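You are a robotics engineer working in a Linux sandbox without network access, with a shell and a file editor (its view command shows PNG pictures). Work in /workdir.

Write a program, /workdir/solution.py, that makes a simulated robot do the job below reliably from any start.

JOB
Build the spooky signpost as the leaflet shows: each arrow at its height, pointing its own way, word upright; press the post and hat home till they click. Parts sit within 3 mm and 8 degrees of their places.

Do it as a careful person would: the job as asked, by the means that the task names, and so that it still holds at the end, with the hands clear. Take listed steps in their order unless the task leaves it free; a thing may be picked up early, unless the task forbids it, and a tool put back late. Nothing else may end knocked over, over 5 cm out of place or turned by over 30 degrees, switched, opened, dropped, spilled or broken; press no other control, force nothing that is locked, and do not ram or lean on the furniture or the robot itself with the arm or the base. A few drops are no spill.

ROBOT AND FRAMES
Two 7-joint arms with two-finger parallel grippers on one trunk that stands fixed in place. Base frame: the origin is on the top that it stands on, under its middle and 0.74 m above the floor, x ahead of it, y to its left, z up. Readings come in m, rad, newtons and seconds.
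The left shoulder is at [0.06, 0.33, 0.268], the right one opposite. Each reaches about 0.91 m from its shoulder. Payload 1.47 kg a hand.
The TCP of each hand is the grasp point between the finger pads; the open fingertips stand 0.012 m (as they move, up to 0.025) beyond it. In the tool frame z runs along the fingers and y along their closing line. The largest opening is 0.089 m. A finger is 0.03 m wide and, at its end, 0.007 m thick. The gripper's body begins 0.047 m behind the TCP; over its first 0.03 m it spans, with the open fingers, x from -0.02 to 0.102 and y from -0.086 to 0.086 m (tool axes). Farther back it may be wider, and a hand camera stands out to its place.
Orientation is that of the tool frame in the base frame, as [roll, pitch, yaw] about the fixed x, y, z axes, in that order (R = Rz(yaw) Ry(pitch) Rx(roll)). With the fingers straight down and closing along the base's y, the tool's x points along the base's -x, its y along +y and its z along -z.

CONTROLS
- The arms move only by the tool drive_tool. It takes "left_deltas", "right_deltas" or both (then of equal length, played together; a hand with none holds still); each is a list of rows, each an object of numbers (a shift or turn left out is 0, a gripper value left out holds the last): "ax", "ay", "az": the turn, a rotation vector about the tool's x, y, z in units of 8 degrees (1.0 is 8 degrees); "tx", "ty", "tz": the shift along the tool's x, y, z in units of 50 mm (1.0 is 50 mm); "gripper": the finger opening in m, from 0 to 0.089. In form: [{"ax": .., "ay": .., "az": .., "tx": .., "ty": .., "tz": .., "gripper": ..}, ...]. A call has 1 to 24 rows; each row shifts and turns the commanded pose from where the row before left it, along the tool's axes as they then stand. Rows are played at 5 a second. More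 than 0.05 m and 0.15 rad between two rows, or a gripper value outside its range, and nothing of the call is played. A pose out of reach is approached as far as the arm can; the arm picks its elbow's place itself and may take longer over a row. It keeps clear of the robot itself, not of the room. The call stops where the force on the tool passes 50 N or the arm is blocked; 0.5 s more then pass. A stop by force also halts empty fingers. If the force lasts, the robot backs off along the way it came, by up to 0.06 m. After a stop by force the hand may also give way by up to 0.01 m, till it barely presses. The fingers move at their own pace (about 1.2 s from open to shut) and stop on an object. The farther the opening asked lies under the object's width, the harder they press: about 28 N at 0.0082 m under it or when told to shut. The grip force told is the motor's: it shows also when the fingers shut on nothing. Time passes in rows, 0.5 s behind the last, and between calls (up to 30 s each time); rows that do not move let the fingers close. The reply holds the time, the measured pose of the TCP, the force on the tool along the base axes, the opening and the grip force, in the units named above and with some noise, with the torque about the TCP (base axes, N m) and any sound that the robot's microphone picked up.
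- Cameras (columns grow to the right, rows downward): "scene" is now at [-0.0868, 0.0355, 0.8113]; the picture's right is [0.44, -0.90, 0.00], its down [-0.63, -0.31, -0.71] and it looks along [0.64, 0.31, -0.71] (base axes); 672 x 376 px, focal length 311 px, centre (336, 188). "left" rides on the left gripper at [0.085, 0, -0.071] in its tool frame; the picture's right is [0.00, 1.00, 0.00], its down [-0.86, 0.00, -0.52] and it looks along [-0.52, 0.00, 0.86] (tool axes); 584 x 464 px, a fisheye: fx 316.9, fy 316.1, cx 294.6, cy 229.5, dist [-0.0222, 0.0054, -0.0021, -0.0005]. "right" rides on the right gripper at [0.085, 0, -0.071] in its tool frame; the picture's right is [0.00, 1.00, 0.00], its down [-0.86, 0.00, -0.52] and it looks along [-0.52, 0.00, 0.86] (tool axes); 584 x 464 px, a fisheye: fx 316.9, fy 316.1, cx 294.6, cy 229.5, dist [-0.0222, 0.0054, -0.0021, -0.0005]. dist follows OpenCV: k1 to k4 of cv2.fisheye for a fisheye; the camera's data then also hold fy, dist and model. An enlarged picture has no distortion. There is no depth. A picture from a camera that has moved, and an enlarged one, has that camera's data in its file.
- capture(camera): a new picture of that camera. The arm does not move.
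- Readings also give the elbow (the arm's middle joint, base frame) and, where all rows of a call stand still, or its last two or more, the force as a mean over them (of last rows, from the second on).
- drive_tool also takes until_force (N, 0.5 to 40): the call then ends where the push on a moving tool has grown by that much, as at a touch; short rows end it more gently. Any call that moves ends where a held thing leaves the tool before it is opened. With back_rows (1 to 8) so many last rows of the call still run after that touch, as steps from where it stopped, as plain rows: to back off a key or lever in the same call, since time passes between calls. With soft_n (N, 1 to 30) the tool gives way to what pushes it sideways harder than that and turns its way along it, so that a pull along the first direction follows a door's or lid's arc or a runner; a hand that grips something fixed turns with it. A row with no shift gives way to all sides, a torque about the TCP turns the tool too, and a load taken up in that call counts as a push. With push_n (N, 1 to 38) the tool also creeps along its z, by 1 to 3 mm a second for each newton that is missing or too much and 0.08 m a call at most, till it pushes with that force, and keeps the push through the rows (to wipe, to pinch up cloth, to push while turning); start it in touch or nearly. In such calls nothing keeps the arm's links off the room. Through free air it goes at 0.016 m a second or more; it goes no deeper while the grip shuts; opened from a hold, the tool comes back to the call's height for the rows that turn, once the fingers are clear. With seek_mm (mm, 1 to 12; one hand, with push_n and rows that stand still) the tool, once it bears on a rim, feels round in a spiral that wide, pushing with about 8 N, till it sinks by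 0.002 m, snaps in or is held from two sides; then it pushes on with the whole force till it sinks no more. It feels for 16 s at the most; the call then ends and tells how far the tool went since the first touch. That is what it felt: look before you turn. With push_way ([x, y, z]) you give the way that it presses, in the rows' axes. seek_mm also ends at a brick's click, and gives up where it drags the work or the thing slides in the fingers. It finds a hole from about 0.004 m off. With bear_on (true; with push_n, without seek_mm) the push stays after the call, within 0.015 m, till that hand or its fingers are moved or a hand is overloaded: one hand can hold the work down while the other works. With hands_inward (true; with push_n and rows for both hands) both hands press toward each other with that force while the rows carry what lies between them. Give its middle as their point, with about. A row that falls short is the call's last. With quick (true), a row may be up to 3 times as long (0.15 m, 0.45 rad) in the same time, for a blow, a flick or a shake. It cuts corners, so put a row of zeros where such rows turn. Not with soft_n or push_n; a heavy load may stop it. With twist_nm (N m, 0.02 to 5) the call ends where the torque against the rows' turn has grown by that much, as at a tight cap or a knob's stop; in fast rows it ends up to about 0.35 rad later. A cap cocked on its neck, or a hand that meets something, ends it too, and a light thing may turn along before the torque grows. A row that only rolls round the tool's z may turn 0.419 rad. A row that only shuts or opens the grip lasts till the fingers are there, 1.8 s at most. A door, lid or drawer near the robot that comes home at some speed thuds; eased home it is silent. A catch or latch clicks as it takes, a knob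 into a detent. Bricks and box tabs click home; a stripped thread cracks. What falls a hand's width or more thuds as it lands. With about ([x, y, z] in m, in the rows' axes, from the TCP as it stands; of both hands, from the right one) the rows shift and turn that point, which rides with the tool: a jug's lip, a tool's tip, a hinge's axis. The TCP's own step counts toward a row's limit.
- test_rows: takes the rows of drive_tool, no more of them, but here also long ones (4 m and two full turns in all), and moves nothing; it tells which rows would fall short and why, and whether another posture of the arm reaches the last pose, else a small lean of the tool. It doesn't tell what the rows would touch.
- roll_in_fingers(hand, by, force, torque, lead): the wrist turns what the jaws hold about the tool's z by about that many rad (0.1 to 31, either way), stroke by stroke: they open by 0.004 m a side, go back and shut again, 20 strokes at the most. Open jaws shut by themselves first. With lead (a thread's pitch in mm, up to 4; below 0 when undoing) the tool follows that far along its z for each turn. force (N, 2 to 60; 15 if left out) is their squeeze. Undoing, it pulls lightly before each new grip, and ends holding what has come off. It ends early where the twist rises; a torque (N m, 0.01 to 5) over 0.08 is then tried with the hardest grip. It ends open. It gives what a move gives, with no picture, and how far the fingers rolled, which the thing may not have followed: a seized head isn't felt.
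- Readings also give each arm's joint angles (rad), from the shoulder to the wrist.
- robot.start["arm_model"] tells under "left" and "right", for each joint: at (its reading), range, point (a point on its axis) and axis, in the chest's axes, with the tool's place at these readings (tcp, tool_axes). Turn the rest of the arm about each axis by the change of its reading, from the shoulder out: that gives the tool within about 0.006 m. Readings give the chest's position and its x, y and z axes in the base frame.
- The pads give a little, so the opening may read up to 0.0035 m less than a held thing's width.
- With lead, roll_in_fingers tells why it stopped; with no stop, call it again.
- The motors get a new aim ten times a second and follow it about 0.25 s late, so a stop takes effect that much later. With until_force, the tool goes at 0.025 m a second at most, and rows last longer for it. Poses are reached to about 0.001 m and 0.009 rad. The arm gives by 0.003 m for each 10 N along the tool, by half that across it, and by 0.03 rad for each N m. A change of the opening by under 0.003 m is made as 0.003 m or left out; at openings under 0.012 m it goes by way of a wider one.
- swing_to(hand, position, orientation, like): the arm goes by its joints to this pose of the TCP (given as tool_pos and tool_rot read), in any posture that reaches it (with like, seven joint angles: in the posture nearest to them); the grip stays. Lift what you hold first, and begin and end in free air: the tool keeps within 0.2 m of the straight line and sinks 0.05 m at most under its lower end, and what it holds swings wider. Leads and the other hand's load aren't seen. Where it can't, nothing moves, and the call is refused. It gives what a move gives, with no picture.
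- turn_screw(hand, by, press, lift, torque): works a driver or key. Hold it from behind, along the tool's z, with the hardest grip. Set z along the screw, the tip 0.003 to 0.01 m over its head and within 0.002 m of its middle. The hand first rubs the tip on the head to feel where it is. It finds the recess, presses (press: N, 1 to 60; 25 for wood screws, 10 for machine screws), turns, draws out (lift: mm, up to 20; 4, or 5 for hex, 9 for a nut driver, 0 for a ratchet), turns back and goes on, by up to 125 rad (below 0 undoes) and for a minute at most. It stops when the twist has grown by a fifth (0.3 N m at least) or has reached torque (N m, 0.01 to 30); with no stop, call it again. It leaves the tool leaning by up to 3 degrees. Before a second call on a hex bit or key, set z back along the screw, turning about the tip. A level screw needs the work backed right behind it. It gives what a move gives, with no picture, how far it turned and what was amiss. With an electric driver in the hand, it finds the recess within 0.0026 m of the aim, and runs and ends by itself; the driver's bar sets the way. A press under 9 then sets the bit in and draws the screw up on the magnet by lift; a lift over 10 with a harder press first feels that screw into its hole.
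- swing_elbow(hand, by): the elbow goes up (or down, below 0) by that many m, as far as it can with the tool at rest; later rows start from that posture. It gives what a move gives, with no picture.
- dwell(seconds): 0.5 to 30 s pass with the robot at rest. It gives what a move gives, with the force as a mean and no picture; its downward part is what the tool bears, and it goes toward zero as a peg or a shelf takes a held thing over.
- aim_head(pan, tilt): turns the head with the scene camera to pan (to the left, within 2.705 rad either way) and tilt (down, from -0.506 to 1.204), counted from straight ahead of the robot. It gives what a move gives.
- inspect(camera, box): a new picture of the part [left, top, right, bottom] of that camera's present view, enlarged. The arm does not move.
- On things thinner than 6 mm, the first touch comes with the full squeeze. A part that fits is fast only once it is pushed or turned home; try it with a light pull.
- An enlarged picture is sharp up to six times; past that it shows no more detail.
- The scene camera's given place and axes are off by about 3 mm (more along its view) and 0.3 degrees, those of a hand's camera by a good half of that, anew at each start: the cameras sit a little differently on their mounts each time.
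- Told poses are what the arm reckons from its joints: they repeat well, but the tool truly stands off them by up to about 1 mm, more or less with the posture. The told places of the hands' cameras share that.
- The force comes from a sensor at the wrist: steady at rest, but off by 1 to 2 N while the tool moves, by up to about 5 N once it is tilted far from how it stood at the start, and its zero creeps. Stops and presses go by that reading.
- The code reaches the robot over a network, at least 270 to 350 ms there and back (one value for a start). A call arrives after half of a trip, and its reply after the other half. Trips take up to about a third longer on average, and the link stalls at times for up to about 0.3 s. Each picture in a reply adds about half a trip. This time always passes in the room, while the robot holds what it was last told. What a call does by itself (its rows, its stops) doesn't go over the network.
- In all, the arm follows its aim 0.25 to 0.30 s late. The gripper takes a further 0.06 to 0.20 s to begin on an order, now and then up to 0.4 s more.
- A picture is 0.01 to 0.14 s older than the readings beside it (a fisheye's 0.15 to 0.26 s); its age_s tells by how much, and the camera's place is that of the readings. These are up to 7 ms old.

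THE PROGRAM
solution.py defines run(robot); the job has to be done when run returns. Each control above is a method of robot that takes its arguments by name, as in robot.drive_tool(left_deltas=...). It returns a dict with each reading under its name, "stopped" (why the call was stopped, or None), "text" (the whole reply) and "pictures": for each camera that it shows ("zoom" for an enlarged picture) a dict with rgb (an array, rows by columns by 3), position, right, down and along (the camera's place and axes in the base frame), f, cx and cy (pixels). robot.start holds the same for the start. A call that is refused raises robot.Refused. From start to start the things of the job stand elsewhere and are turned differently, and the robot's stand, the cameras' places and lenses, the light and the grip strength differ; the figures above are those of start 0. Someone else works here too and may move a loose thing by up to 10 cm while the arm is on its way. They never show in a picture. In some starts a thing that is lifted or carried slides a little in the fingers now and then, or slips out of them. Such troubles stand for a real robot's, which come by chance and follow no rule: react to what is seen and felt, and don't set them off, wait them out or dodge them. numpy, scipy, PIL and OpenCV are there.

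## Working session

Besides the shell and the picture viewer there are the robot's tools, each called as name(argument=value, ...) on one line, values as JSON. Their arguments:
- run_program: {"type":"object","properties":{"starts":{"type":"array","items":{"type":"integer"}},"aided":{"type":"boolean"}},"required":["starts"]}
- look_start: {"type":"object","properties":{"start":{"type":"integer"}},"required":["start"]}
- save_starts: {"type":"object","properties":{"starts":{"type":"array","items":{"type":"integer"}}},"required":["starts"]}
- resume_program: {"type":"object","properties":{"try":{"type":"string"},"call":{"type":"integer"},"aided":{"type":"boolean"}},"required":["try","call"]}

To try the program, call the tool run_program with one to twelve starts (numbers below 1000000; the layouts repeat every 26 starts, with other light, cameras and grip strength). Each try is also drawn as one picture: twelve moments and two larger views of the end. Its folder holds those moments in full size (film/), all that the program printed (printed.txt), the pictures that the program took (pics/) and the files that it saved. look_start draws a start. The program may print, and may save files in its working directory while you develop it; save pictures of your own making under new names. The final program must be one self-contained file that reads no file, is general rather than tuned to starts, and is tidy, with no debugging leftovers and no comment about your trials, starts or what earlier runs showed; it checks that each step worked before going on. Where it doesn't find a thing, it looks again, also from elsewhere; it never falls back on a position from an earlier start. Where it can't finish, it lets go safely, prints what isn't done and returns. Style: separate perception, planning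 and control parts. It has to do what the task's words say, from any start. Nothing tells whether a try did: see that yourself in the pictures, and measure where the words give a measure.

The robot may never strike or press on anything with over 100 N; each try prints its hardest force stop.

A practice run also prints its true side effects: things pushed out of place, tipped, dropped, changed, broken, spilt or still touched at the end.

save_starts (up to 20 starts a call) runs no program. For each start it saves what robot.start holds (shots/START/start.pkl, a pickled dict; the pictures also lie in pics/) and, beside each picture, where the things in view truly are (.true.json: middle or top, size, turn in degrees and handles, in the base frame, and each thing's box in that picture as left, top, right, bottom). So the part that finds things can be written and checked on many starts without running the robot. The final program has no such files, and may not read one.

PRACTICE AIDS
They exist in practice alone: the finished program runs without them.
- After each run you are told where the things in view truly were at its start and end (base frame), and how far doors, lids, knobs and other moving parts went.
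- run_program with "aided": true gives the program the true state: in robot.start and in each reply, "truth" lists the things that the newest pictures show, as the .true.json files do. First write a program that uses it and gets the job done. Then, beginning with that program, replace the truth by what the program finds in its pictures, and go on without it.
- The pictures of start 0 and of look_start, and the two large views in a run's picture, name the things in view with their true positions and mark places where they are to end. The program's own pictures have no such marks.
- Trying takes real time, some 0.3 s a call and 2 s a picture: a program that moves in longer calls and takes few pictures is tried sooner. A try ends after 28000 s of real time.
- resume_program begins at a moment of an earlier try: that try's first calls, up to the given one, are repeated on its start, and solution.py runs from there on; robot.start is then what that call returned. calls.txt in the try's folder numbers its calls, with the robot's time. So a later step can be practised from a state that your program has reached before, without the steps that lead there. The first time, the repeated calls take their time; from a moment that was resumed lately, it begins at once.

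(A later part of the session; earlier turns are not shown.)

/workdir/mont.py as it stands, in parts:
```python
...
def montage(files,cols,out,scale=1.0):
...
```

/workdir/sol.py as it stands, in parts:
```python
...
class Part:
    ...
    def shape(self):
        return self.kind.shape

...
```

run_program(starts=[130,131,132,133,134,135,136,137,138,139,140,141], aided=false)

```text
start 130: the program ran to its end; ended at 1069 s after 644 calls; force stops 0; side effects: none; picture: runs/033_start130/film.png
truly, at the start (base frame, m): signpost base middle [0.545, 0.42, 0.021], turned 50.0 degrees; ghost pumpkin middle [0.59, 0.287, 0.019], turned 106.0 degrees; arrow sign middle [0.409, 0.293, 0.016], turned 49.0 degrees; spacer ring middle [0.59, 0.179, 0.011], turned -32.0 degrees; arrow sign middle [0.698, 0.487, 0.016], turned 50.0 degrees; spacer ring middle [0.486, 0.164, 0.009], turned -60.0 degrees; arrow sign middle [0.507, 0.242, 0.016], turned 106.0 degrees; spacer ring middle [0.617, 0.384, 0.011], turned 126.0 degrees; arrow sign middle [0.683, 0.587, 0.016], turned 155.0 degrees; square post middle [0.41, 0.376, 0.095], turned 50.0 degrees; witch hat middle [0.709, 0.321, 0.032], turned -93.0 degrees; spooky signpost leaflet middle [0.377, 0.561, 0.139], turned 50.0 degrees; spooky signpost kit board middle [0.499, 0.459, 0.011], turned 50.0 degrees
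truly, at the end (base frame, m): signpost base middle [0.546, 0.421, 0.021], turned 50.0 degrees; ghost pumpkin middle [0.589, 0.434, 0.041], turned 95.0 degrees; arrow sign middle [0.525, 0.395, 0.082], turned -130.0 degrees; spacer ring middle [0.546, 0.421, 0.127], turned 179.0 degrees; arrow sign middle [0.572, 0.399, 0.112], turned -40.0 degrees; spacer ring middle [0.546, 0.421, 0.157], turned -54.0 degrees; arrow sign middle [0.568, 0.447, 0.142], turned 50.0 degrees; spacer ring middle [0.547, 0.42, 0.097], turned 135.0 degrees; arrow sign middle [0.52, 0.443, 0.171], turned 140.0 degrees; square post middle [0.546, 0.421, 0.103], turned 140.0 degrees; witch hat middle [0.546, 0.421, 0.209], turned 120.0 degrees; spooky signpost kit board middle [0.499, 0.459, 0.011], turned 50.0 degrees; spooky signpost leaflet middle [0.377, 0.561, 0.139], turned 50.0 degrees
The post: it is no longer where it was.
The signpost is built.

start 131: the program ran to its end; ended at 995 s after 586 calls; force stops 0; side effects: none; picture: runs/033_start131/film.png
truly, at the start (base frame, m): signpost base middle [0.502, 0.346, 0.021], turned 44.0 degrees; ghost pumpkin middle [0.434, 0.412, 0.019], turned 42.0 degrees; arrow sign middle [0.361, 0.248, 0.016], turned -29.0 degrees; spacer ring middle [0.326, 0.19, 0.009], turned 171.0 degrees; arrow sign middle [0.761, 0.36, 0.016], turned -18.0 degrees; spacer ring middle [0.445, 0.044, 0.005], turned -141.0 degrees; arrow sign middle [0.445, 0.18, 0.016], turned 44.0 degrees; spacer ring middle [0.694, 0.25, 0.01], turned 70.0 degrees; arrow sign middle [0.605, 0.472, 0.016], turned -80.0 degrees; square post middle [0.363, 0.317, 0.095], turned 44.0 degrees; witch hat middle [0.481, 0.137, 0.032], turned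 110.0 degrees; spooky signpost leaflet middle [0.35, 0.503, 0.139], turned 44.0 degrees; spooky signpost kit board middle [0.46, 0.389, 0.011], turned 44.0 degrees
truly, at the end (base frame, m): signpost base middle [0.501, 0.346, 0.021], turned 44.0 degrees; ghost pumpkin middle [0.545, 0.355, 0.041], turned 89.0 degrees; arrow sign middle [0.476, 0.323, 0.082], turned -136.0 degrees; spacer ring middle [0.501, 0.346, 0.127], turned 52.0 degrees; arrow sign middle [0.524, 0.321, 0.112], turned -46.0 degrees; spacer ring middle [0.5, 0.346, 0.157], turned 81.0 degrees; arrow sign middle [0.525, 0.369, 0.142], turned 44.0 degrees; spacer ring middle [0.501, 0.346, 0.097], turned -7.0 degrees; arrow sign middle [0.477, 0.37, 0.171], turned 134.0 degrees; square post middle [0.501, 0.346, 0.103], turned 44.0 degrees; witch hat middle [0.501, 0.346, 0.209], turned 169.0 degrees; spooky signpost leaflet middle [0.35, 0.503, 0.139], turned 44.0 degrees; spooky signpost kit board middle [0.46, 0.389, 0.011], turned 44.0 degrees; folded orange t-shirt middle [0.762, 0.613, 0.031], turned 46.0 degrees; folded orange t-shirt middle [0.752, 0.617, 0.01], turned 44.0 degrees; orange t-shirt middle [0.554, 0.808, 0.028], its own corners (two of the hem, then the upper outer ends) [[0.586, 0.751, 0.002], [0.627, 0.833, 0.002], [0.625, 0.874, 0.001], [0.527, 0.719, 0.001]], the middle of its top edge [0.498, 0.894, 0.002], 20% lying open
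The signpost is built.

start 132: the program ran to its end; ended at 1206 s after 687 calls; force stops 0; side effects: none; picture: runs/033_start132/film.png
truly, at the start (base frame, m): signpost base middle [0.565, 0.41, 0.021], turned 50.0 degrees; ghost pumpkin middle [0.618, 0.56, 0.019], turned -44.0 degrees; arrow sign middle [0.43, 0.212, 0.014], turned -23.0 degrees; spacer ring middle [0.52, 0.166, 0.011], turned 174.0 degrees; arrow sign middle [0.732, 0.426, 0.016], turned 15.0 degrees; spacer ring middle [0.596, 0.513, 0.011], turned -159.0 degrees; arrow sign middle [0.488, 0.295, 0.016], turned 140.0 degrees; spacer ring middle [0.401, 0.336, 0.011], turned -162.0 degrees; arrow sign middle [0.683, 0.546, 0.016], turned 23.0 degrees; square post middle [0.43, 0.367, 0.095], turned 50.0 degrees; witch hat middle [0.795, 0.376, 0.032], turned -30.0 degrees; spooky signpost leaflet middle [0.398, 0.552, 0.139], turned 50.0 degrees; spooky signpost kit board middle [0.519, 0.449, 0.011], turned 50.0 degrees
truly, at the end (base frame, m): signpost base middle [0.564, 0.412, 0.021], turned 49.0 degrees; ghost pumpkin middle [0.607, 0.424, 0.041], turned -87.0 degrees; arrow sign middle [0.541, 0.387, 0.082], turned -131.0 degrees; spacer ring middle [0.563, 0.412, 0.157], turned -126.0 degrees; arrow sign middle [0.589, 0.389, 0.112], turned -41.0 degrees; spacer ring middle [0.564, 0.412, 0.127], turned 39.0 degrees; arrow sign middle [0.586, 0.437, 0.142], turned 49.0 degrees; spacer ring middle [0.564, 0.411, 0.097], turned 137.0 degrees; arrow sign middle [0.538, 0.434, 0.171], turned 139.0 degrees; square post middle [0.564, 0.412, 0.103], turned -131.0 degrees; witch hat middle [0.564, 0.412, 0.209], turned -145.0 degrees; spooky signpost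 kit board middle [0.519, 0.449, 0.011], turned 50.0 degrees; spooky signpost leaflet middle [0.398, 0.552, 0.139], turned 50.0 degrees
The third ring: it slipped out of the fingers.
The signpost is built.

start 133: the program ran to its end; ended at 1266 s after 765 calls; force stops 0; side effects: none; picture: runs/033_start133/film.png
truly, at the start (base frame, m): signpost base middle [0.533, 0.433, 0.021], turned 44.0 degrees; ghost pumpkin middle [0.792, 0.421, 0.019], turned 117.0 degrees; arrow sign middle [0.384, 0.288, 0.016], turned -145.0 degrees; spacer ring middle [0.492, 0.325, 0.011], turned 144.0 degrees; arrow sign middle [0.692, 0.483, 0.016], turned 44.0 degrees; spacer ring middle [0.646, 0.388, 0.011], turned -118.0 degrees; arrow sign middle [0.506, 0.143, 0.017], turned 47.0 degrees; spacer ring middle [0.571, 0.314, 0.011], turned 2.0 degrees; arrow sign middle [0.644, 0.533, 0.016], turned 44.0 degrees; square post middle [0.395, 0.404, 0.095], turned 44.0 degrees; witch hat middle [0.768, 0.48, 0.032], turned 126.0 degrees; spooky signpost leaflet middle [0.381, 0.59, 0.139], turned 44.0 degrees; spooky signpost kit board middle [0.492, 0.476, 0.011], turned 44.0 degrees
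truly, at the end (base frame, m): signpost base middle [0.536, 0.433, 0.021], turned 44.0 degrees; ghost pumpkin middle [0.58, 0.443, 0.041], turned -136.0 degrees; arrow sign middle [0.512, 0.41, 0.082], turned -136.0 degrees; spacer ring middle [0.537, 0.434, 0.157], turned -85.0 degrees; arrow sign middle [0.56, 0.409, 0.112], turned -46.0 degrees; spacer ring middle [0.537, 0.433, 0.097], turned -65.0 degrees; arrow sign middle [0.56, 0.457, 0.142], turned 44.0 degrees; spacer ring middle [0.536, 0.433, 0.127], turned -156.0 degrees; arrow sign middle [0.513, 0.458, 0.171], turned 134.0 degrees; square post middle [0.536, 0.433, 0.103], turned 44.0 degrees; witch hat middle [0.536, 0.433, 0.209], turned 108.0 degrees; spooky signpost kit board middle [0.492, 0.476, 0.011], turned 44.0 degrees; spooky signpost leaflet middle [0.382, 0.59, 0.139], turned 44.0 degrees
The green arrow: it slipped out of the fingers.
The green arrow: it slipped out of the fingers.
The signpost is built.

start 134: the program ran to its end; ended at 1011 s after 598 calls; force stops 0; side effects: none; picture: runs/033_start134/film.png
truly, at the start (base frame, m): signpost base middle [0.527, 0.432, 0.021], turned 43.0 degrees; ghost pumpkin middle [0.757, 0.433, 0.019], turned 170.0 degrees; arrow sign middle [0.4, 0.248, 0.018], turned 19.0 degrees; spacer ring middle [0.721, 0.332, 0.009], turned 151.0 degrees; arrow sign middle [0.684, 0.375, 0.016], turned -122.0 degrees; spacer ring middle [0.46, 0.341, 0.011], turned -155.0 degrees; arrow sign middle [0.503, 0.223, 0.016], turned -33.0 degrees; spacer ring middle [0.463, 0.486, 0.011], turned -26.0 degrees; arrow sign middle [0.652, 0.541, 0.016], turned -134.0 degrees; square post middle [0.388, 0.405, 0.095], turned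 43.0 degrees; witch hat middle [0.594, 0.309, 0.032], turned 165.0 degrees; spooky signpost leaflet middle [0.378, 0.592, 0.139], turned 43.0 degrees; spooky signpost kit board middle [0.486, 0.476, 0.011], turned 43.0 degrees
truly, at the end (base frame, m): signpost base middle [0.529, 0.431, 0.021], turned 43.0 degrees; ghost pumpkin middle [0.573, 0.44, 0.041], turned -92.0 degrees; arrow sign middle [0.505, 0.408, 0.082], turned -136.0 degrees; spacer ring middle [0.529, 0.431, 0.157], turned -26.0 degrees; arrow sign middle [0.552, 0.406, 0.112], turned -47.0 degrees; spacer ring middle [0.53, 0.431, 0.127], turned -54.0 degrees; arrow sign middle [0.554, 0.454, 0.142], turned 43.0 degrees; spacer ring middle [0.529, 0.431, 0.097], turned -100.0 degrees; arrow sign middle [0.505, 0.456, 0.171], turned 133.0 degrees; square post middle [0.529, 0.431, 0.103], turned 43.0 degrees; witch hat middle [0.529, 0.431, 0.209], turned 75.0 degrees; spooky signpost leaflet middle [0.378, 0.592, 0.139], turned 43.0 degrees; spooky signpost kit board middle [0.487, 0.476, 0.011], turned 43.0 degrees; orange t-shirt middle [0.624, 0.879, 0.028], its own corners (two of the hem, then the upper outer ends) [[0.656, 0.822, 0.002], [0.698, 0.904, 0.002], [0.695, 0.944, 0.001], [0.597, 0.79, 0.001]], the middle of its top edge [0.569, 0.965, 0.002], 20% lying open; folded orange t-shirt middle [0.832, 0.684, 0.031], turned 46.0 degrees
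The signpost is built.

start 135: the program ran to its end; ended at 1255 s after 749 calls; force stops 0; side effects: none; picture: runs/033_start135/film.png
truly, at the start (base frame, m): signpost base middle [0.536, 0.421, 0.021], turned 44.0 degrees; ghost pumpkin middle [0.663, 0.438, 0.019], turned 50.0 degrees; arrow sign middle [0.429, 0.276, 0.016], turned 64.0 degrees; spacer ring middle [0.502, 0.182, 0.011], turned 174.0 degrees; arrow sign middle [0.734, 0.483, 0.016], turned -50.0 degrees; spacer ring middle [0.689, 0.281, 0.009], turned -115.0 degrees; arrow sign middle [0.557, 0.166, 0.016], turned 39.0 degrees; spacer ring middle [0.809, 0.401, 0.009], turned -123.0 degrees; arrow sign middle [0.647, 0.521, 0.016], turned 44.0 degrees; square post middle [0.398, 0.391, 0.095], turned 44.0 degrees; witch hat middle [0.668, 0.362, 0.032], turned 61.0 degrees; spooky signpost leaflet middle [0.384, 0.578, 0.139], turned 44.0 degrees; spooky signpost kit board middle [0.495, 0.464, 0.011], turned 44.0 degrees
truly, at the end (base frame, m): signpost base middle [0.539, 0.423, 0.021], turned 44.0 degrees; ghost pumpkin middle [0.583, 0.433, 0.041], turned 179.0 degrees; arrow sign middle [0.515, 0.399, 0.082], turned -136.0 degrees; spacer ring middle [0.539, 0.422, 0.127], turned 62.0 degrees; arrow sign middle [0.563, 0.399, 0.112], turned -46.0 degrees; spacer ring middle [0.54, 0.423, 0.097], turned -132.0 degrees; arrow sign middle [0.563, 0.446, 0.142], turned 44.0 degrees; spacer ring middle [0.539, 0.423, 0.157], turned -159.0 degrees; arrow sign middle [0.516, 0.447, 0.171], turned 134.0 degrees; square post middle [0.539, 0.423, 0.103], turned 44.0 degrees; witch hat middle [0.539, 0.423, 0.209], turned -1.0 degrees; spooky signpost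 kit board middle [0.495, 0.464, 0.011], turned 44.0 degrees; spooky signpost leaflet middle [0.385, 0.578, 0.139], turned 44.0 degrees
The pumpkin: the fingers did not get hold of it.
The signpost is built.

start 136: the program ran to its end; ended at 1045 s after 643 calls; force stops 0; side effects: none; picture: runs/033_start136/film.png
truly, at the start (base frame, m): signpost base middle [0.547, 0.435, 0.021], turned 45.0 degrees; ghost pumpkin middle [0.595, 0.549, 0.019], turned -75.0 degrees; arrow sign middle [0.444, 0.317, 0.016], turned 45.0 degrees; spacer ring middle [0.519, 0.144, 0.011], turned -150.0 degrees; arrow sign middle [0.745, 0.463, 0.016], turned 151.0 degrees; spacer ring middle [0.518, 0.256, 0.011], turned -176.0 degrees; arrow sign middle [0.479, 0.287, 0.016], turned 45.0 degrees; spacer ring middle [0.657, 0.431, 0.011], turned 139.0 degrees; arrow sign middle [0.657, 0.514, 0.016], turned -150.0 degrees; square post middle [0.409, 0.403, 0.095], turned 45.0 degrees; witch hat middle [0.633, 0.354, 0.032], turned 129.0 degrees; spooky signpost leaflet middle [0.391, 0.589, 0.139], turned 45.0 degrees; spooky signpost kit board middle [0.504, 0.477, 0.011], turned 45.0 degrees
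truly, at the end (base frame, m): signpost base middle [0.55, 0.435, 0.021], turned 45.0 degrees; ghost pumpkin middle [0.594, 0.445, 0.041], turned -135.0 degrees; arrow sign middle [0.526, 0.411, 0.082], turned -135.0 degrees; spacer ring middle [0.55, 0.435, 0.157], turned 159.0 degrees; arrow sign middle [0.574, 0.412, 0.112], turned -44.0 degrees; spacer ring middle [0.551, 0.435, 0.127], turned -3.0 degrees; arrow sign middle [0.574, 0.459, 0.142], turned 45.0 degrees; spacer ring middle [0.55, 0.435, 0.097], turned -46.0 degrees; arrow sign middle [0.525, 0.459, 0.171], turned 135.0 degrees; square post middle [0.55, 0.435, 0.103], turned 135.0 degrees; witch hat middle [0.55, 0.435, 0.209], turned 156.0 degrees; spooky signpost leaflet middle [0.392, 0.589, 0.139], turned 45.0 degrees; spooky signpost kit board middle [0.505, 0.477, 0.011], turned 45.0 degrees; folded orange t-shirt middle [0.832, 0.684, 0.031], turned 46.0 degrees; folded orange t-shirt middle [0.822, 0.688, 0.01], turned 44.0 degrees; orange t-shirt middle [0.624, 0.879, 0.028], its own corners (two of the hem, then the upper outer ends) [[0.656, 0.822, 0.002], [0.698, 0.904, 0.002], [0.695, 0.944, 0.001], [0.597, 0.79, 0.001]], the middle of its top edge [0.569, 0.965, 0.002], 20% lying open
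The signpost is built.

start 137: the program ran to its end; ended at 1247 s after 764 calls; force stops 0; side effects: none; picture: runs/033_start137/film.png
truly, at the start (base frame, m): signpost base middle [0.527, 0.44, 0.021], turned 42.0 degrees; ghost pumpkin middle [0.328, 0.338, 0.019], turned -77.0 degrees; arrow sign middle [0.418, 0.329, 0.016], turned 42.0 degrees; spacer ring middle [0.543, 0.271, 0.011], turned 153.0 degrees; arrow sign middle [0.744, 0.387, 0.016], turned -74.0 degrees; spacer ring middle [0.389, 0.238, 0.009], turned -101.0 degrees; arrow sign middle [0.48, 0.205, 0.016], turned 162.0 degrees; spacer ring middle [0.69, 0.305, 0.008], turned -107.0 degrees; arrow sign middle [0.675, 0.58, 0.016], turned 141.0 degrees; square post middle [0.388, 0.416, 0.095], turned 42.0 degrees; witch hat middle [0.623, 0.292, 0.032], turned -50.0 degrees; spooky signpost leaflet middle [0.381, 0.603, 0.139], turned 42.0 degrees; spooky signpost kit board middle [0.487, 0.485, 0.011], turned 42.0 degrees
truly, at the end (base frame, m): signpost base middle [0.529, 0.442, 0.021], turned 42.0 degrees; ghost pumpkin middle [0.573, 0.449, 0.041], turned 41.0 degrees; arrow sign middle [0.503, 0.419, 0.082], turned -138.0 degrees; spacer ring middle [0.529, 0.442, 0.097], turned -106.0 degrees; arrow sign middle [0.551, 0.417, 0.112], turned -48.0 degrees; spacer ring middle [0.529, 0.441, 0.157], turned -177.0 degrees; arrow sign middle [0.554, 0.464, 0.142], turned 42.0 degrees; spacer ring middle [0.528, 0.442, 0.127], turned 168.0 degrees; arrow sign middle [0.506, 0.467, 0.171], turned 132.0 degrees; square post middle [0.529, 0.442, 0.103], turned 42.0 degrees; witch hat middle [0.529, 0.442, 0.209], turned -108.0 degrees; spooky signpost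 kit board middle [0.487, 0.485, 0.011], turned 42.0 degrees; spooky signpost leaflet middle [0.381, 0.603, 0.139], turned 42.0 degrees
The green arrow: it slipped out of the fingers.
The signpost is built.

start 138: the program ran to its end; ended at 1000 s after 600 calls; force stops 0; side effects: none; picture: runs/033_start138/film.png
truly, at the start (base frame, m): signpost base middle [0.522, 0.411, 0.021], turned 49.0 degrees; ghost pumpkin middle [0.573, 0.24, 0.019], turned -43.0 degrees; arrow sign middle [0.371, 0.268, 0.016], turned 110.0 degrees; spacer ring middle [0.626, 0.405, 0.011], turned -132.0 degrees; arrow sign middle [0.709, 0.432, 0.016], turned 63.0 degrees; spacer ring middle [0.652, 0.341, 0.011], turned 112.0 degrees; arrow sign middle [0.434, 0.199, 0.016], turned -66.0 degrees; spacer ring middle [0.47, 0.486, 0.011], turned 73.0 degrees; arrow sign middle [0.623, 0.521, 0.016], turned 49.0 degrees; square post middle [0.387, 0.37, 0.095], turned 49.0 degrees; witch hat middle [0.57, 0.142, 0.03], turned 116.0 degrees; spooky signpost leaflet middle [0.357, 0.555, 0.139], turned 49.0 degrees; spooky signpost kit board middle [0.477, 0.451, 0.011], turned 49.0 degrees
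truly, at the end (base frame, m): signpost base middle [0.523, 0.412, 0.021], turned 49.0 degrees; ghost pumpkin middle [0.566, 0.425, 0.041], turned 49.0 degrees; arrow sign middle [0.501, 0.387, 0.082], turned -131.0 degrees; spacer ring middle [0.524, 0.412, 0.127], turned -7.0 degrees; arrow sign middle [0.549, 0.39, 0.112], turned -41.0 degrees; spacer ring middle [0.524, 0.413, 0.157], turned -35.0 degrees; arrow sign middle [0.545, 0.438, 0.142], turned 49.0 degrees; spacer ring middle [0.524, 0.413, 0.097], turned 93.0 degrees; arrow sign middle [0.498, 0.435, 0.171], turned 139.0 degrees; square post middle [0.523, 0.412, 0.103], turned 139.0 degrees; witch hat middle [0.523, 0.412, 0.209], turned -27.0 degrees; spooky signpost kit board middle [0.477, 0.451, 0.011], turned 49.0 degrees; spooky signpost leaflet middle [0.357, 0.555, 0.139], turned 49.0 degrees
The signpost is built.

start 139: the program ran to its end; ended at 1301 s after 760 calls; force stops 0; side effects: none; picture: runs/033_start139/film.png
truly, at the start (base frame, m): signpost base middle [0.564, 0.409, 0.021], turned 45.0 degrees; ghost pumpkin middle [0.628, 0.249, 0.019], turned 38.0 degrees; arrow sign middle [0.461, 0.291, 0.016], turned 45.0 degrees; spacer ring middle [0.552, 0.123, 0.011], turned -35.0 degrees; arrow sign middle [0.723, 0.461, 0.016], turned 45.0 degrees; spacer ring middle [0.532, 0.493, 0.011], turned -18.0 degrees; arrow sign middle [0.45, 0.173, 0.012], turned -54.0 degrees; spacer ring middle [0.373, 0.322, 0.011], turned -5.0 degrees; arrow sign middle [0.65, 0.507, 0.016], turned -109.0 degrees; square post middle [0.426, 0.377, 0.095], turned 45.0 degrees; witch hat middle [0.635, 0.337, 0.032], turned -21.0 degrees; spooky signpost leaflet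 middle [0.41, 0.563, 0.139], turned 45.0 degrees; spooky signpost kit board middle [0.522, 0.451, 0.011], turned 45.0 degrees
truly, at the end (base frame, m): signpost base middle [0.563, 0.41, 0.021], turned 45.0 degrees; ghost pumpkin middle [0.607, 0.42, 0.041], turned 45.0 degrees; arrow sign middle [0.539, 0.386, 0.082], turned -135.0 degrees; spacer ring middle [0.563, 0.41, 0.157], turned -76.0 degrees; arrow sign middle [0.587, 0.386, 0.112], turned -45.0 degrees; spacer ring middle [0.563, 0.41, 0.097], turned 32.0 degrees; arrow sign middle [0.587, 0.434, 0.141], turned 45.0 degrees; spacer ring middle [0.563, 0.411, 0.127], turned -82.0 degrees; arrow sign middle [0.539, 0.434, 0.171], turned 135.0 degrees; square post middle [0.563, 0.41, 0.103], turned -135.0 degrees; witch hat middle [0.563, 0.41, 0.209], turned -36.0 degrees; spooky signpost leaflet middle [0.409, 0.564, 0.139], turned 45.0 degrees; spooky signpost kit board middle [0.522, 0.451, 0.011], turned 45.0 degrees; folded orange t-shirt middle [0.832, 0.684, 0.031], turned 46.0 degrees; folded orange t-shirt middle [0.823, 0.688, 0.01], turned 44.0 degrees; orange t-shirt middle [0.625, 0.879, 0.028], its own corners (two of the hem, then the upper outer ends) [[0.656, 0.822, 0.002], [0.698, 0.904, 0.002], [0.696, 0.944, 0.001], [0.598, 0.79, 0.001]], the middle of its top edge [0.569, 0.965, 0.002], 20% lying open
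The green arrow: the fingers did not get hold of it.
The green arrow: it slipped out of the fingers.
The signpost is built.

start 140: the program ran to its end; ended at 952 s after 564 calls; force stops 0; side effects: none; picture: runs/033_start140/film.png
truly, at the start (base frame, m): signpost base middle [0.564, 0.409, 0.021], turned 45.0 degrees; ghost pumpkin middle [0.641, 0.583, 0.019], turned -127.0 degrees; arrow sign middle [0.421, 0.244, 0.016], turned -44.0 degrees; arrow sign middle [0.723, 0.461, 0.016], turned 45.0 degrees; spacer ring middle [0.607, 0.323, 0.011], turned 77.0 degrees; arrow sign middle [0.525, 0.156, 0.016], turned -138.0 degrees; spacer ring middle [0.587, 0.242, 0.011], turned 165.0 degrees; arrow sign middle [0.71, 0.53, 0.016], turned 67.0 degrees; square post middle [0.426, 0.377, 0.095], turned 45.0 degrees; witch hat middle [0.589, 0.131, 0.03], turned 78.0 degrees; spooky signpost leaflet middle [0.41, 0.563, 0.139], turned 45.0 degrees; spooky signpost kit board middle [0.522, 0.451, 0.011], turned 45.0 degrees
truly, at the end (base frame, m): signpost base middle [0.564, 0.41, 0.021], turned 45.0 degrees; ghost pumpkin middle [0.607, 0.421, 0.041], turned -180.0 degrees; arrow sign middle [0.539, 0.387, 0.082], turned -136.0 degrees; spacer ring middle [0.563, 0.411, 0.157], turned -18.0 degrees; arrow sign middle [0.588, 0.387, 0.112], turned -45.0 degrees; spacer ring middle [0.563, 0.411, 0.097], turned -132.0 degrees; arrow sign middle [0.587, 0.435, 0.142], turned 47.0 degrees; spacer ring middle [0.563, 0.411, 0.127], turned -104.0 degrees; arrow sign middle [0.54, 0.434, 0.171], turned 135.0 degrees; square post middle [0.564, 0.41, 0.103], turned 45.0 degrees; witch hat middle [0.564, 0.41, 0.209], turned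 110.0 degrees; spooky signpost leaflet middle [0.409, 0.564, 0.139], turned 45.0 degrees; spooky signpost kit board middle [0.522, 0.452, 0.011], turned 45.0 degrees; folded orange t-shirt middle [0.832, 0.684, 0.031], turned 46.0 degrees; folded orange t-shirt middle [0.822, 0.688, 0.01], turned 44.0 degrees; orange t-shirt middle [0.624, 0.879, 0.028], its own corners (two of the hem, then the upper outer ends) [[0.656, 0.822, 0.002], [0.698, 0.904, 0.002], [0.695, 0.944, 0.001], [0.597, 0.79, 0.001]], the middle of its top edge [0.569, 0.965, 0.002], 20% lying open
The signpost is built.

start 141: the program ran to its end; ended at 912 s after 555 calls; force stops 0; side effects: none; picture: runs/033_start141/film.png
truly, at the start (base frame, m): signpost base middle [0.516, 0.385, 0.021], turned 47.0 degrees; ghost pumpkin middle [0.502, 0.502, 0.019], turned 154.0 degrees; arrow sign middle [0.419, 0.263, 0.016], turned -130.0 degrees; spacer ring middle [0.405, 0.401, 0.011], turned -64.0 degrees; arrow sign middle [0.743, 0.43, 0.016], turned -85.0 degrees; spacer ring middle [0.302, 0.266, 0.01], turned 141.0 degrees; arrow sign middle [0.466, 0.217, 0.016], turned 47.0 degrees; spacer ring middle [0.609, 0.55, 0.011], turned 91.0 degrees; arrow sign middle [0.622, 0.49, 0.016], turned 47.0 degrees; square post middle [0.379, 0.35, 0.095], turned 47.0 degrees; witch hat middle [0.506, 0.116, 0.032], turned 140.0 degrees; spooky signpost leaflet middle [0.357, 0.536, 0.139], turned 47.0 degrees; spooky signpost kit board middle [0.472, 0.427, 0.011], turned 47.0 degrees
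truly, at the end (base frame, m): signpost base middle [0.516, 0.385, 0.021], turned 47.0 degrees; ghost pumpkin middle [0.559, 0.396, 0.041], turned -178.0 degrees; arrow sign middle [0.493, 0.36, 0.082], turned -133.0 degrees; spacer ring middle [0.515, 0.385, 0.097], turned -69.0 degrees; arrow sign middle [0.541, 0.362, 0.112], turned -43.0 degrees; spacer ring middle [0.516, 0.385, 0.157], turned 98.0 degrees; arrow sign middle [0.539, 0.41, 0.142], turned 47.0 degrees; spacer ring middle [0.516, 0.385, 0.127], turned -158.0 degrees; arrow sign middle [0.491, 0.408, 0.171], turned 137.0 degrees; square post middle [0.516, 0.385, 0.103], turned 137.0 degrees; witch hat middle [0.516, 0.385, 0.209], turned -114.0 degrees; spooky signpost leaflet middle [0.357, 0.536, 0.139], turned 47.0 degrees; spooky signpost kit board middle [0.472, 0.426, 0.011], turned 47.0 degrees; folded orange t-shirt middle [0.797, 0.649, 0.031], turned 46.0 degrees; folded orange t-shirt middle [0.787, 0.653, 0.01], turned 44.0 degrees; orange t-shirt middle [0.589, 0.844, 0.028], its own corners (two of the hem, then the upper outer ends) [[0.621, 0.787, 0.002], [0.662, 0.869, 0.002], [0.66, 0.909, 0.001], [0.562, 0.755, 0.001]], the middle of its top edge [0.534, 0.929, 0.002], 20% lying open
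The signpost is built.
```

```bash
cd /workdir; cmp solution.py bak/solution_v1.py && echo same; ls runs/033_start130; ls runs/033_start130/pics | tail -12; ls runs/033_start130/pics | wc -l; cat mont.py; tail -3 runs/033_start130/calls.txt; cat runs/033_start130/printed.txt
```

```text
same
calls.txt
film
film.png
pics
printed.txt
solution.py
667_zoom.json
667_zoom.png
668_zoom.json
668_zoom.png
693_zoom.json
693_zoom.png
694_zoom.json
694_zoom.png
697_zoom.json
697_zoom.png
698_zoom.json
698_zoom.png
226
import sys,cv2,numpy as np
def montage(files,cols,out,scale=1.0):
    ims=[cv2.imread(f) if isinstance(f,str) else f for f in files]
    ims=[cv2.resize(i,None,fx=scale,fy=scale,interpolation=cv2.INTER_AREA if scale<1 else cv2.INTER_CUBIC) for i in ims]
    h=max(i.shape[0] for i in ims); w=max(i.shape[1] for i in ims)
    rows=(len(ims)+cols-1)//cols
    M=np.zeros((rows*h,cols*w,3),np.uint8)
    for k,i in enumerate(ims):
        M[k//cols*h:k//cols*h+i.shape[0],k%cols*w:k%cols*w+i.shape[1]]=i
    cv2.imwrite(out,M)
if __name__=='__main__':
    montage(sys.argv[4:],int(sys.argv[1]),sys.argv[3],float(sys.argv[2]))
642 1065.6 s inspect
643 1066.9 s drive_tool
644 1068.4 s drive_tool
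The post: it is no longer where it was.
The signpost is built.
```

```bash
cd /workdir && cmp solution.py bak/solution_v1.py && echo same && ls runs | tail -15 && cat mont.py && for s in 130 131 132; do ls runs/033_start$s/pics | grep zoom.png | tail -6 | tr '\n' ' '; echo; done; ls runs/033_start130; ls runs/033_start130/film
```

```text
same
032_start111
032_start112
032_start113
033_start130
033_start131
033_start132
033_start133
033_start134
033_start135
033_start136
033_start137
033_start138
033_start139
033_start140
033_start141
import sys,cv2,numpy as np
def montage(files,cols,out,scale=1.0):
    ims=[cv2.imread(f) if isinstance(f,str) else f for f in files]
    ims=[cv2.resize(i,None,fx=scale,fy=scale,interpolation=cv2.INTER_AREA if scale<1 else cv2.INTER_CUBIC) for i in ims]
    h=max(i.shape[0] for i in ims); w=max(i.shape[1] for i in ims)
    rows=(len(ims)+cols-1)//cols
    M=np.zeros((rows*h,cols*w,3),np.uint8)
    for k,i in enumerate(ims):
        M[k//cols*h:k//cols*h+i.shape[0],k%cols*w:k%cols*w+i.shape[1]]=i
    cv2.imwrite(out,M)
if __name__=='__main__':
    montage(sys.argv[4:],int(sys.argv[1]),sys.argv[3],float(sys.argv[2]))
667_zoom.png 668_zoom.png 693_zoom.png 694_zoom.png 697_zoom.png 698_zoom.png 
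611_zoom.png 612_zoom.png 632_zoom.png 633_zoom.png 637_zoom.png 638_zoom.png 
717_zoom.png 718_zoom.png 735_zoom.png 736_zoom.png 741_zoom.png 742_zoom.png 
calls.txt
film
film.png
pics
printed.txt
solution.py
00_0s.png
01_41s.png
02_81s.png
03_129s.png
04_179s.png
05_250s.png
06_360s.png
07_496s.png
08_681s.png
09_800s.png
10_940s.png
11_1069s.png
```

```bash
cd /workdir && cat > endviews.py <<'EOF'
import sys,glob,cv2
from mont import montage
run=sys.argv[1]; starts=sys.argv[3:]
fs=[]
for s in starts:
    z=sorted(glob.glob(f'runs/{run}_start{s}/pics/*_zoom.png'),key=lambda p:int(p.split('/')[-1].split('_')[0]))
    for k in (-4,-2):
        im=cv2.imread(z[k]); 
        im=cv2.resize(im,None,fx=480/max(im.shape[:2]),fy=480/max(im.shape[:2]),interpolation=cv2.INTER_AREA)
        cv2.putText(im,f'{s}',(5,20),0,0.7,(0,255,0),2)
        fs.append(im)
montage(fs,4,sys.argv[2])
EOF
python endviews.py 033 v/a.png 130 131 132 133 134 135; python endviews.py 033 v/b.png 136 137 138 139 140 141
```

```text
(no output)
```

View /workdir/v/a.png

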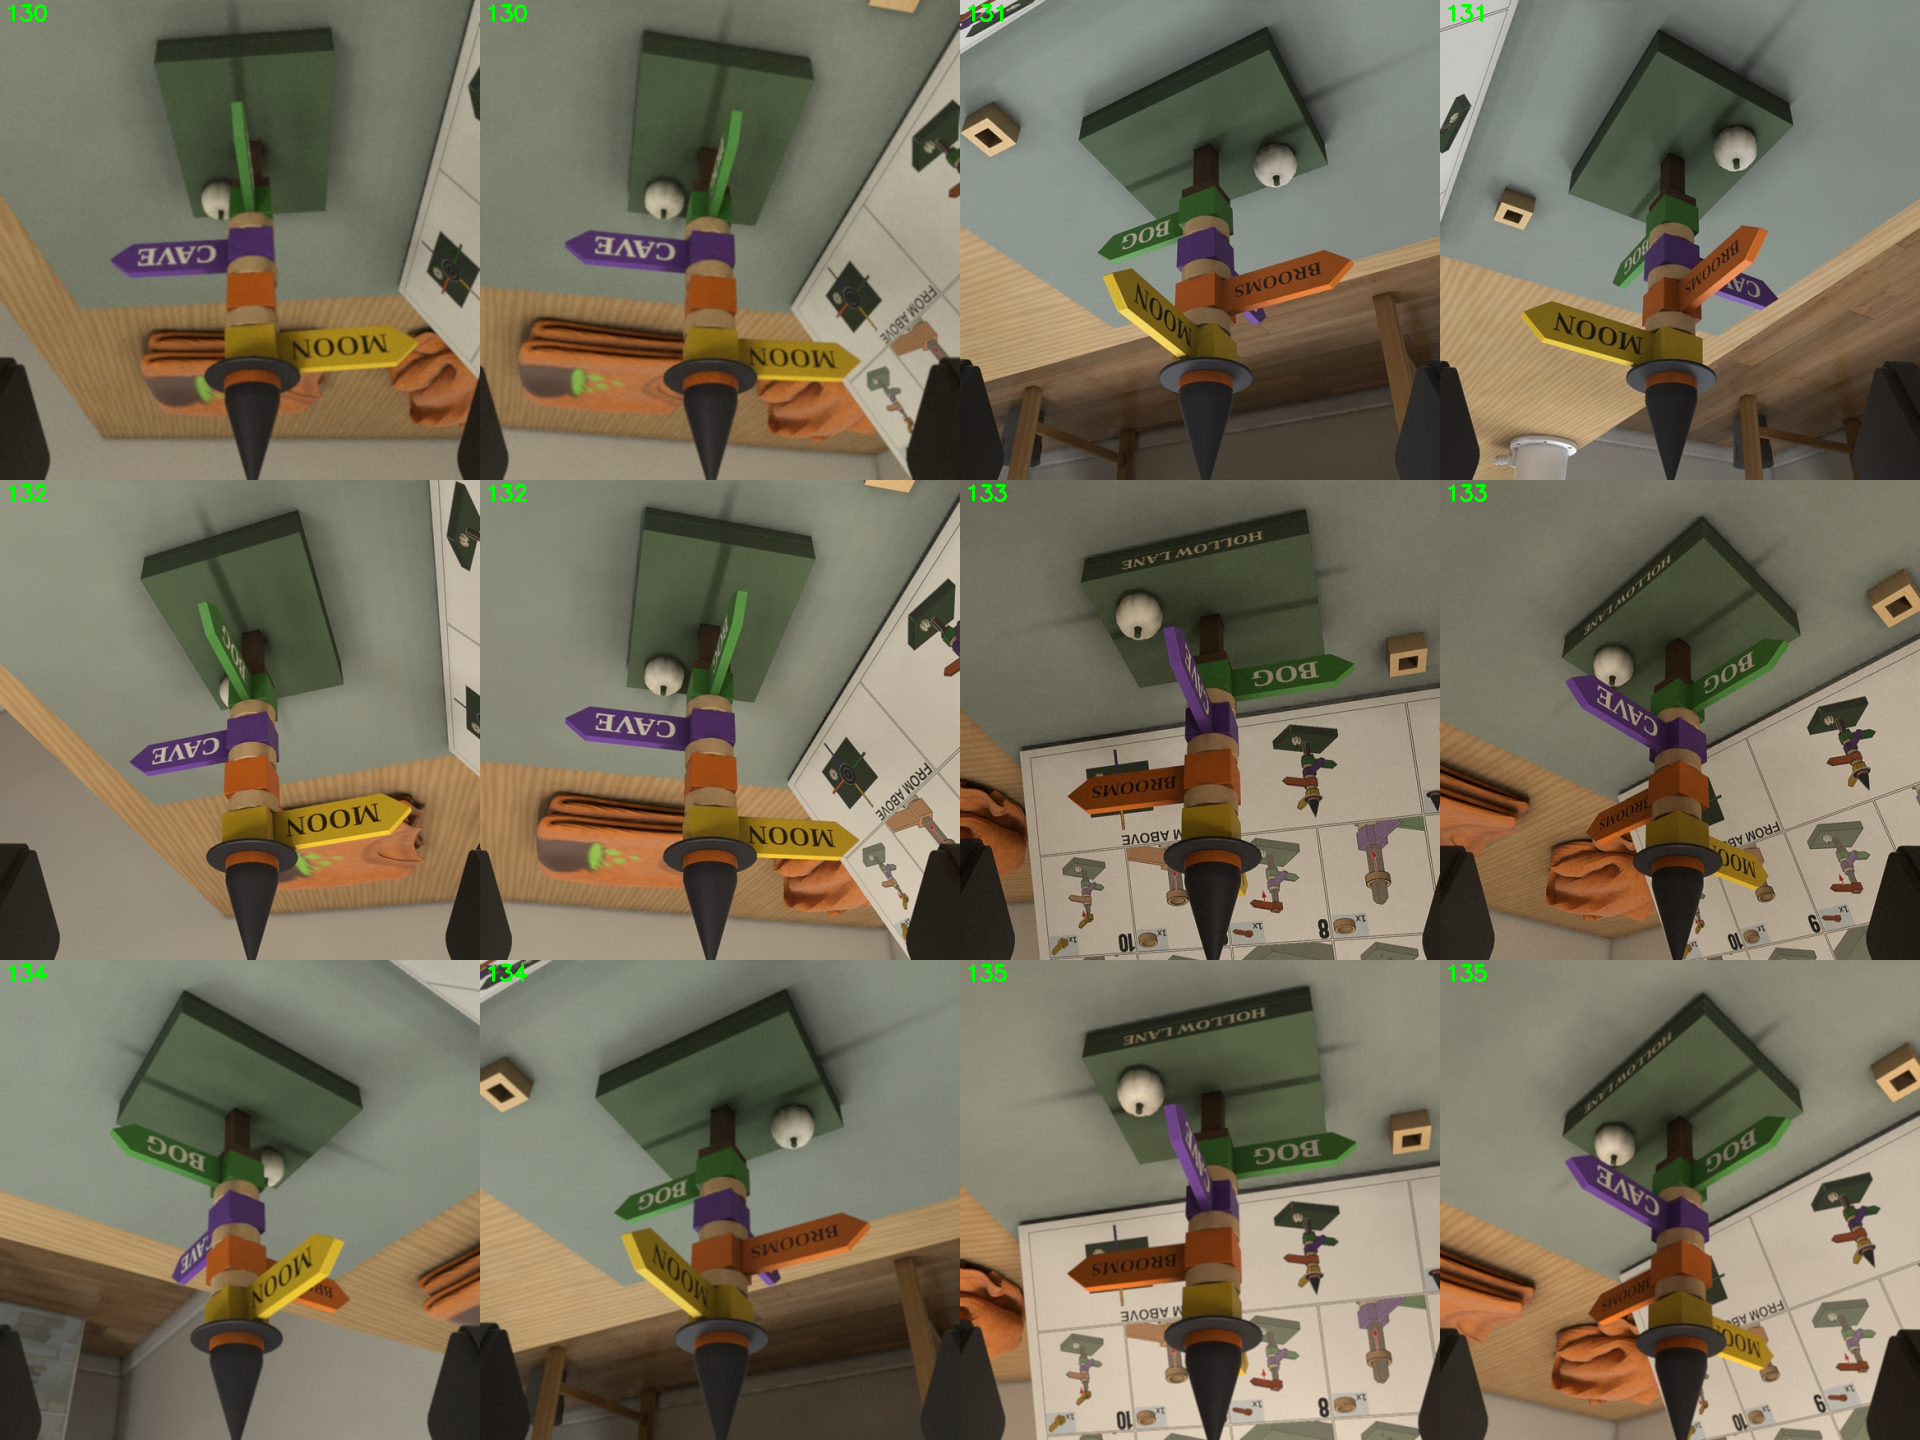

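```bash
cd /workdir && sed -i 's/im=cv2.imread(z\[k\]); /im=cv2.rotate(cv2.imread(z[k]),cv2.ROTATE_180)/' endviews.py && python endviews.py 033 v/a.png 130 131 132 133 134 135; python endviews.py 033 v/b.png 136 137 138 139 140 141
```

```text
(no output)
```

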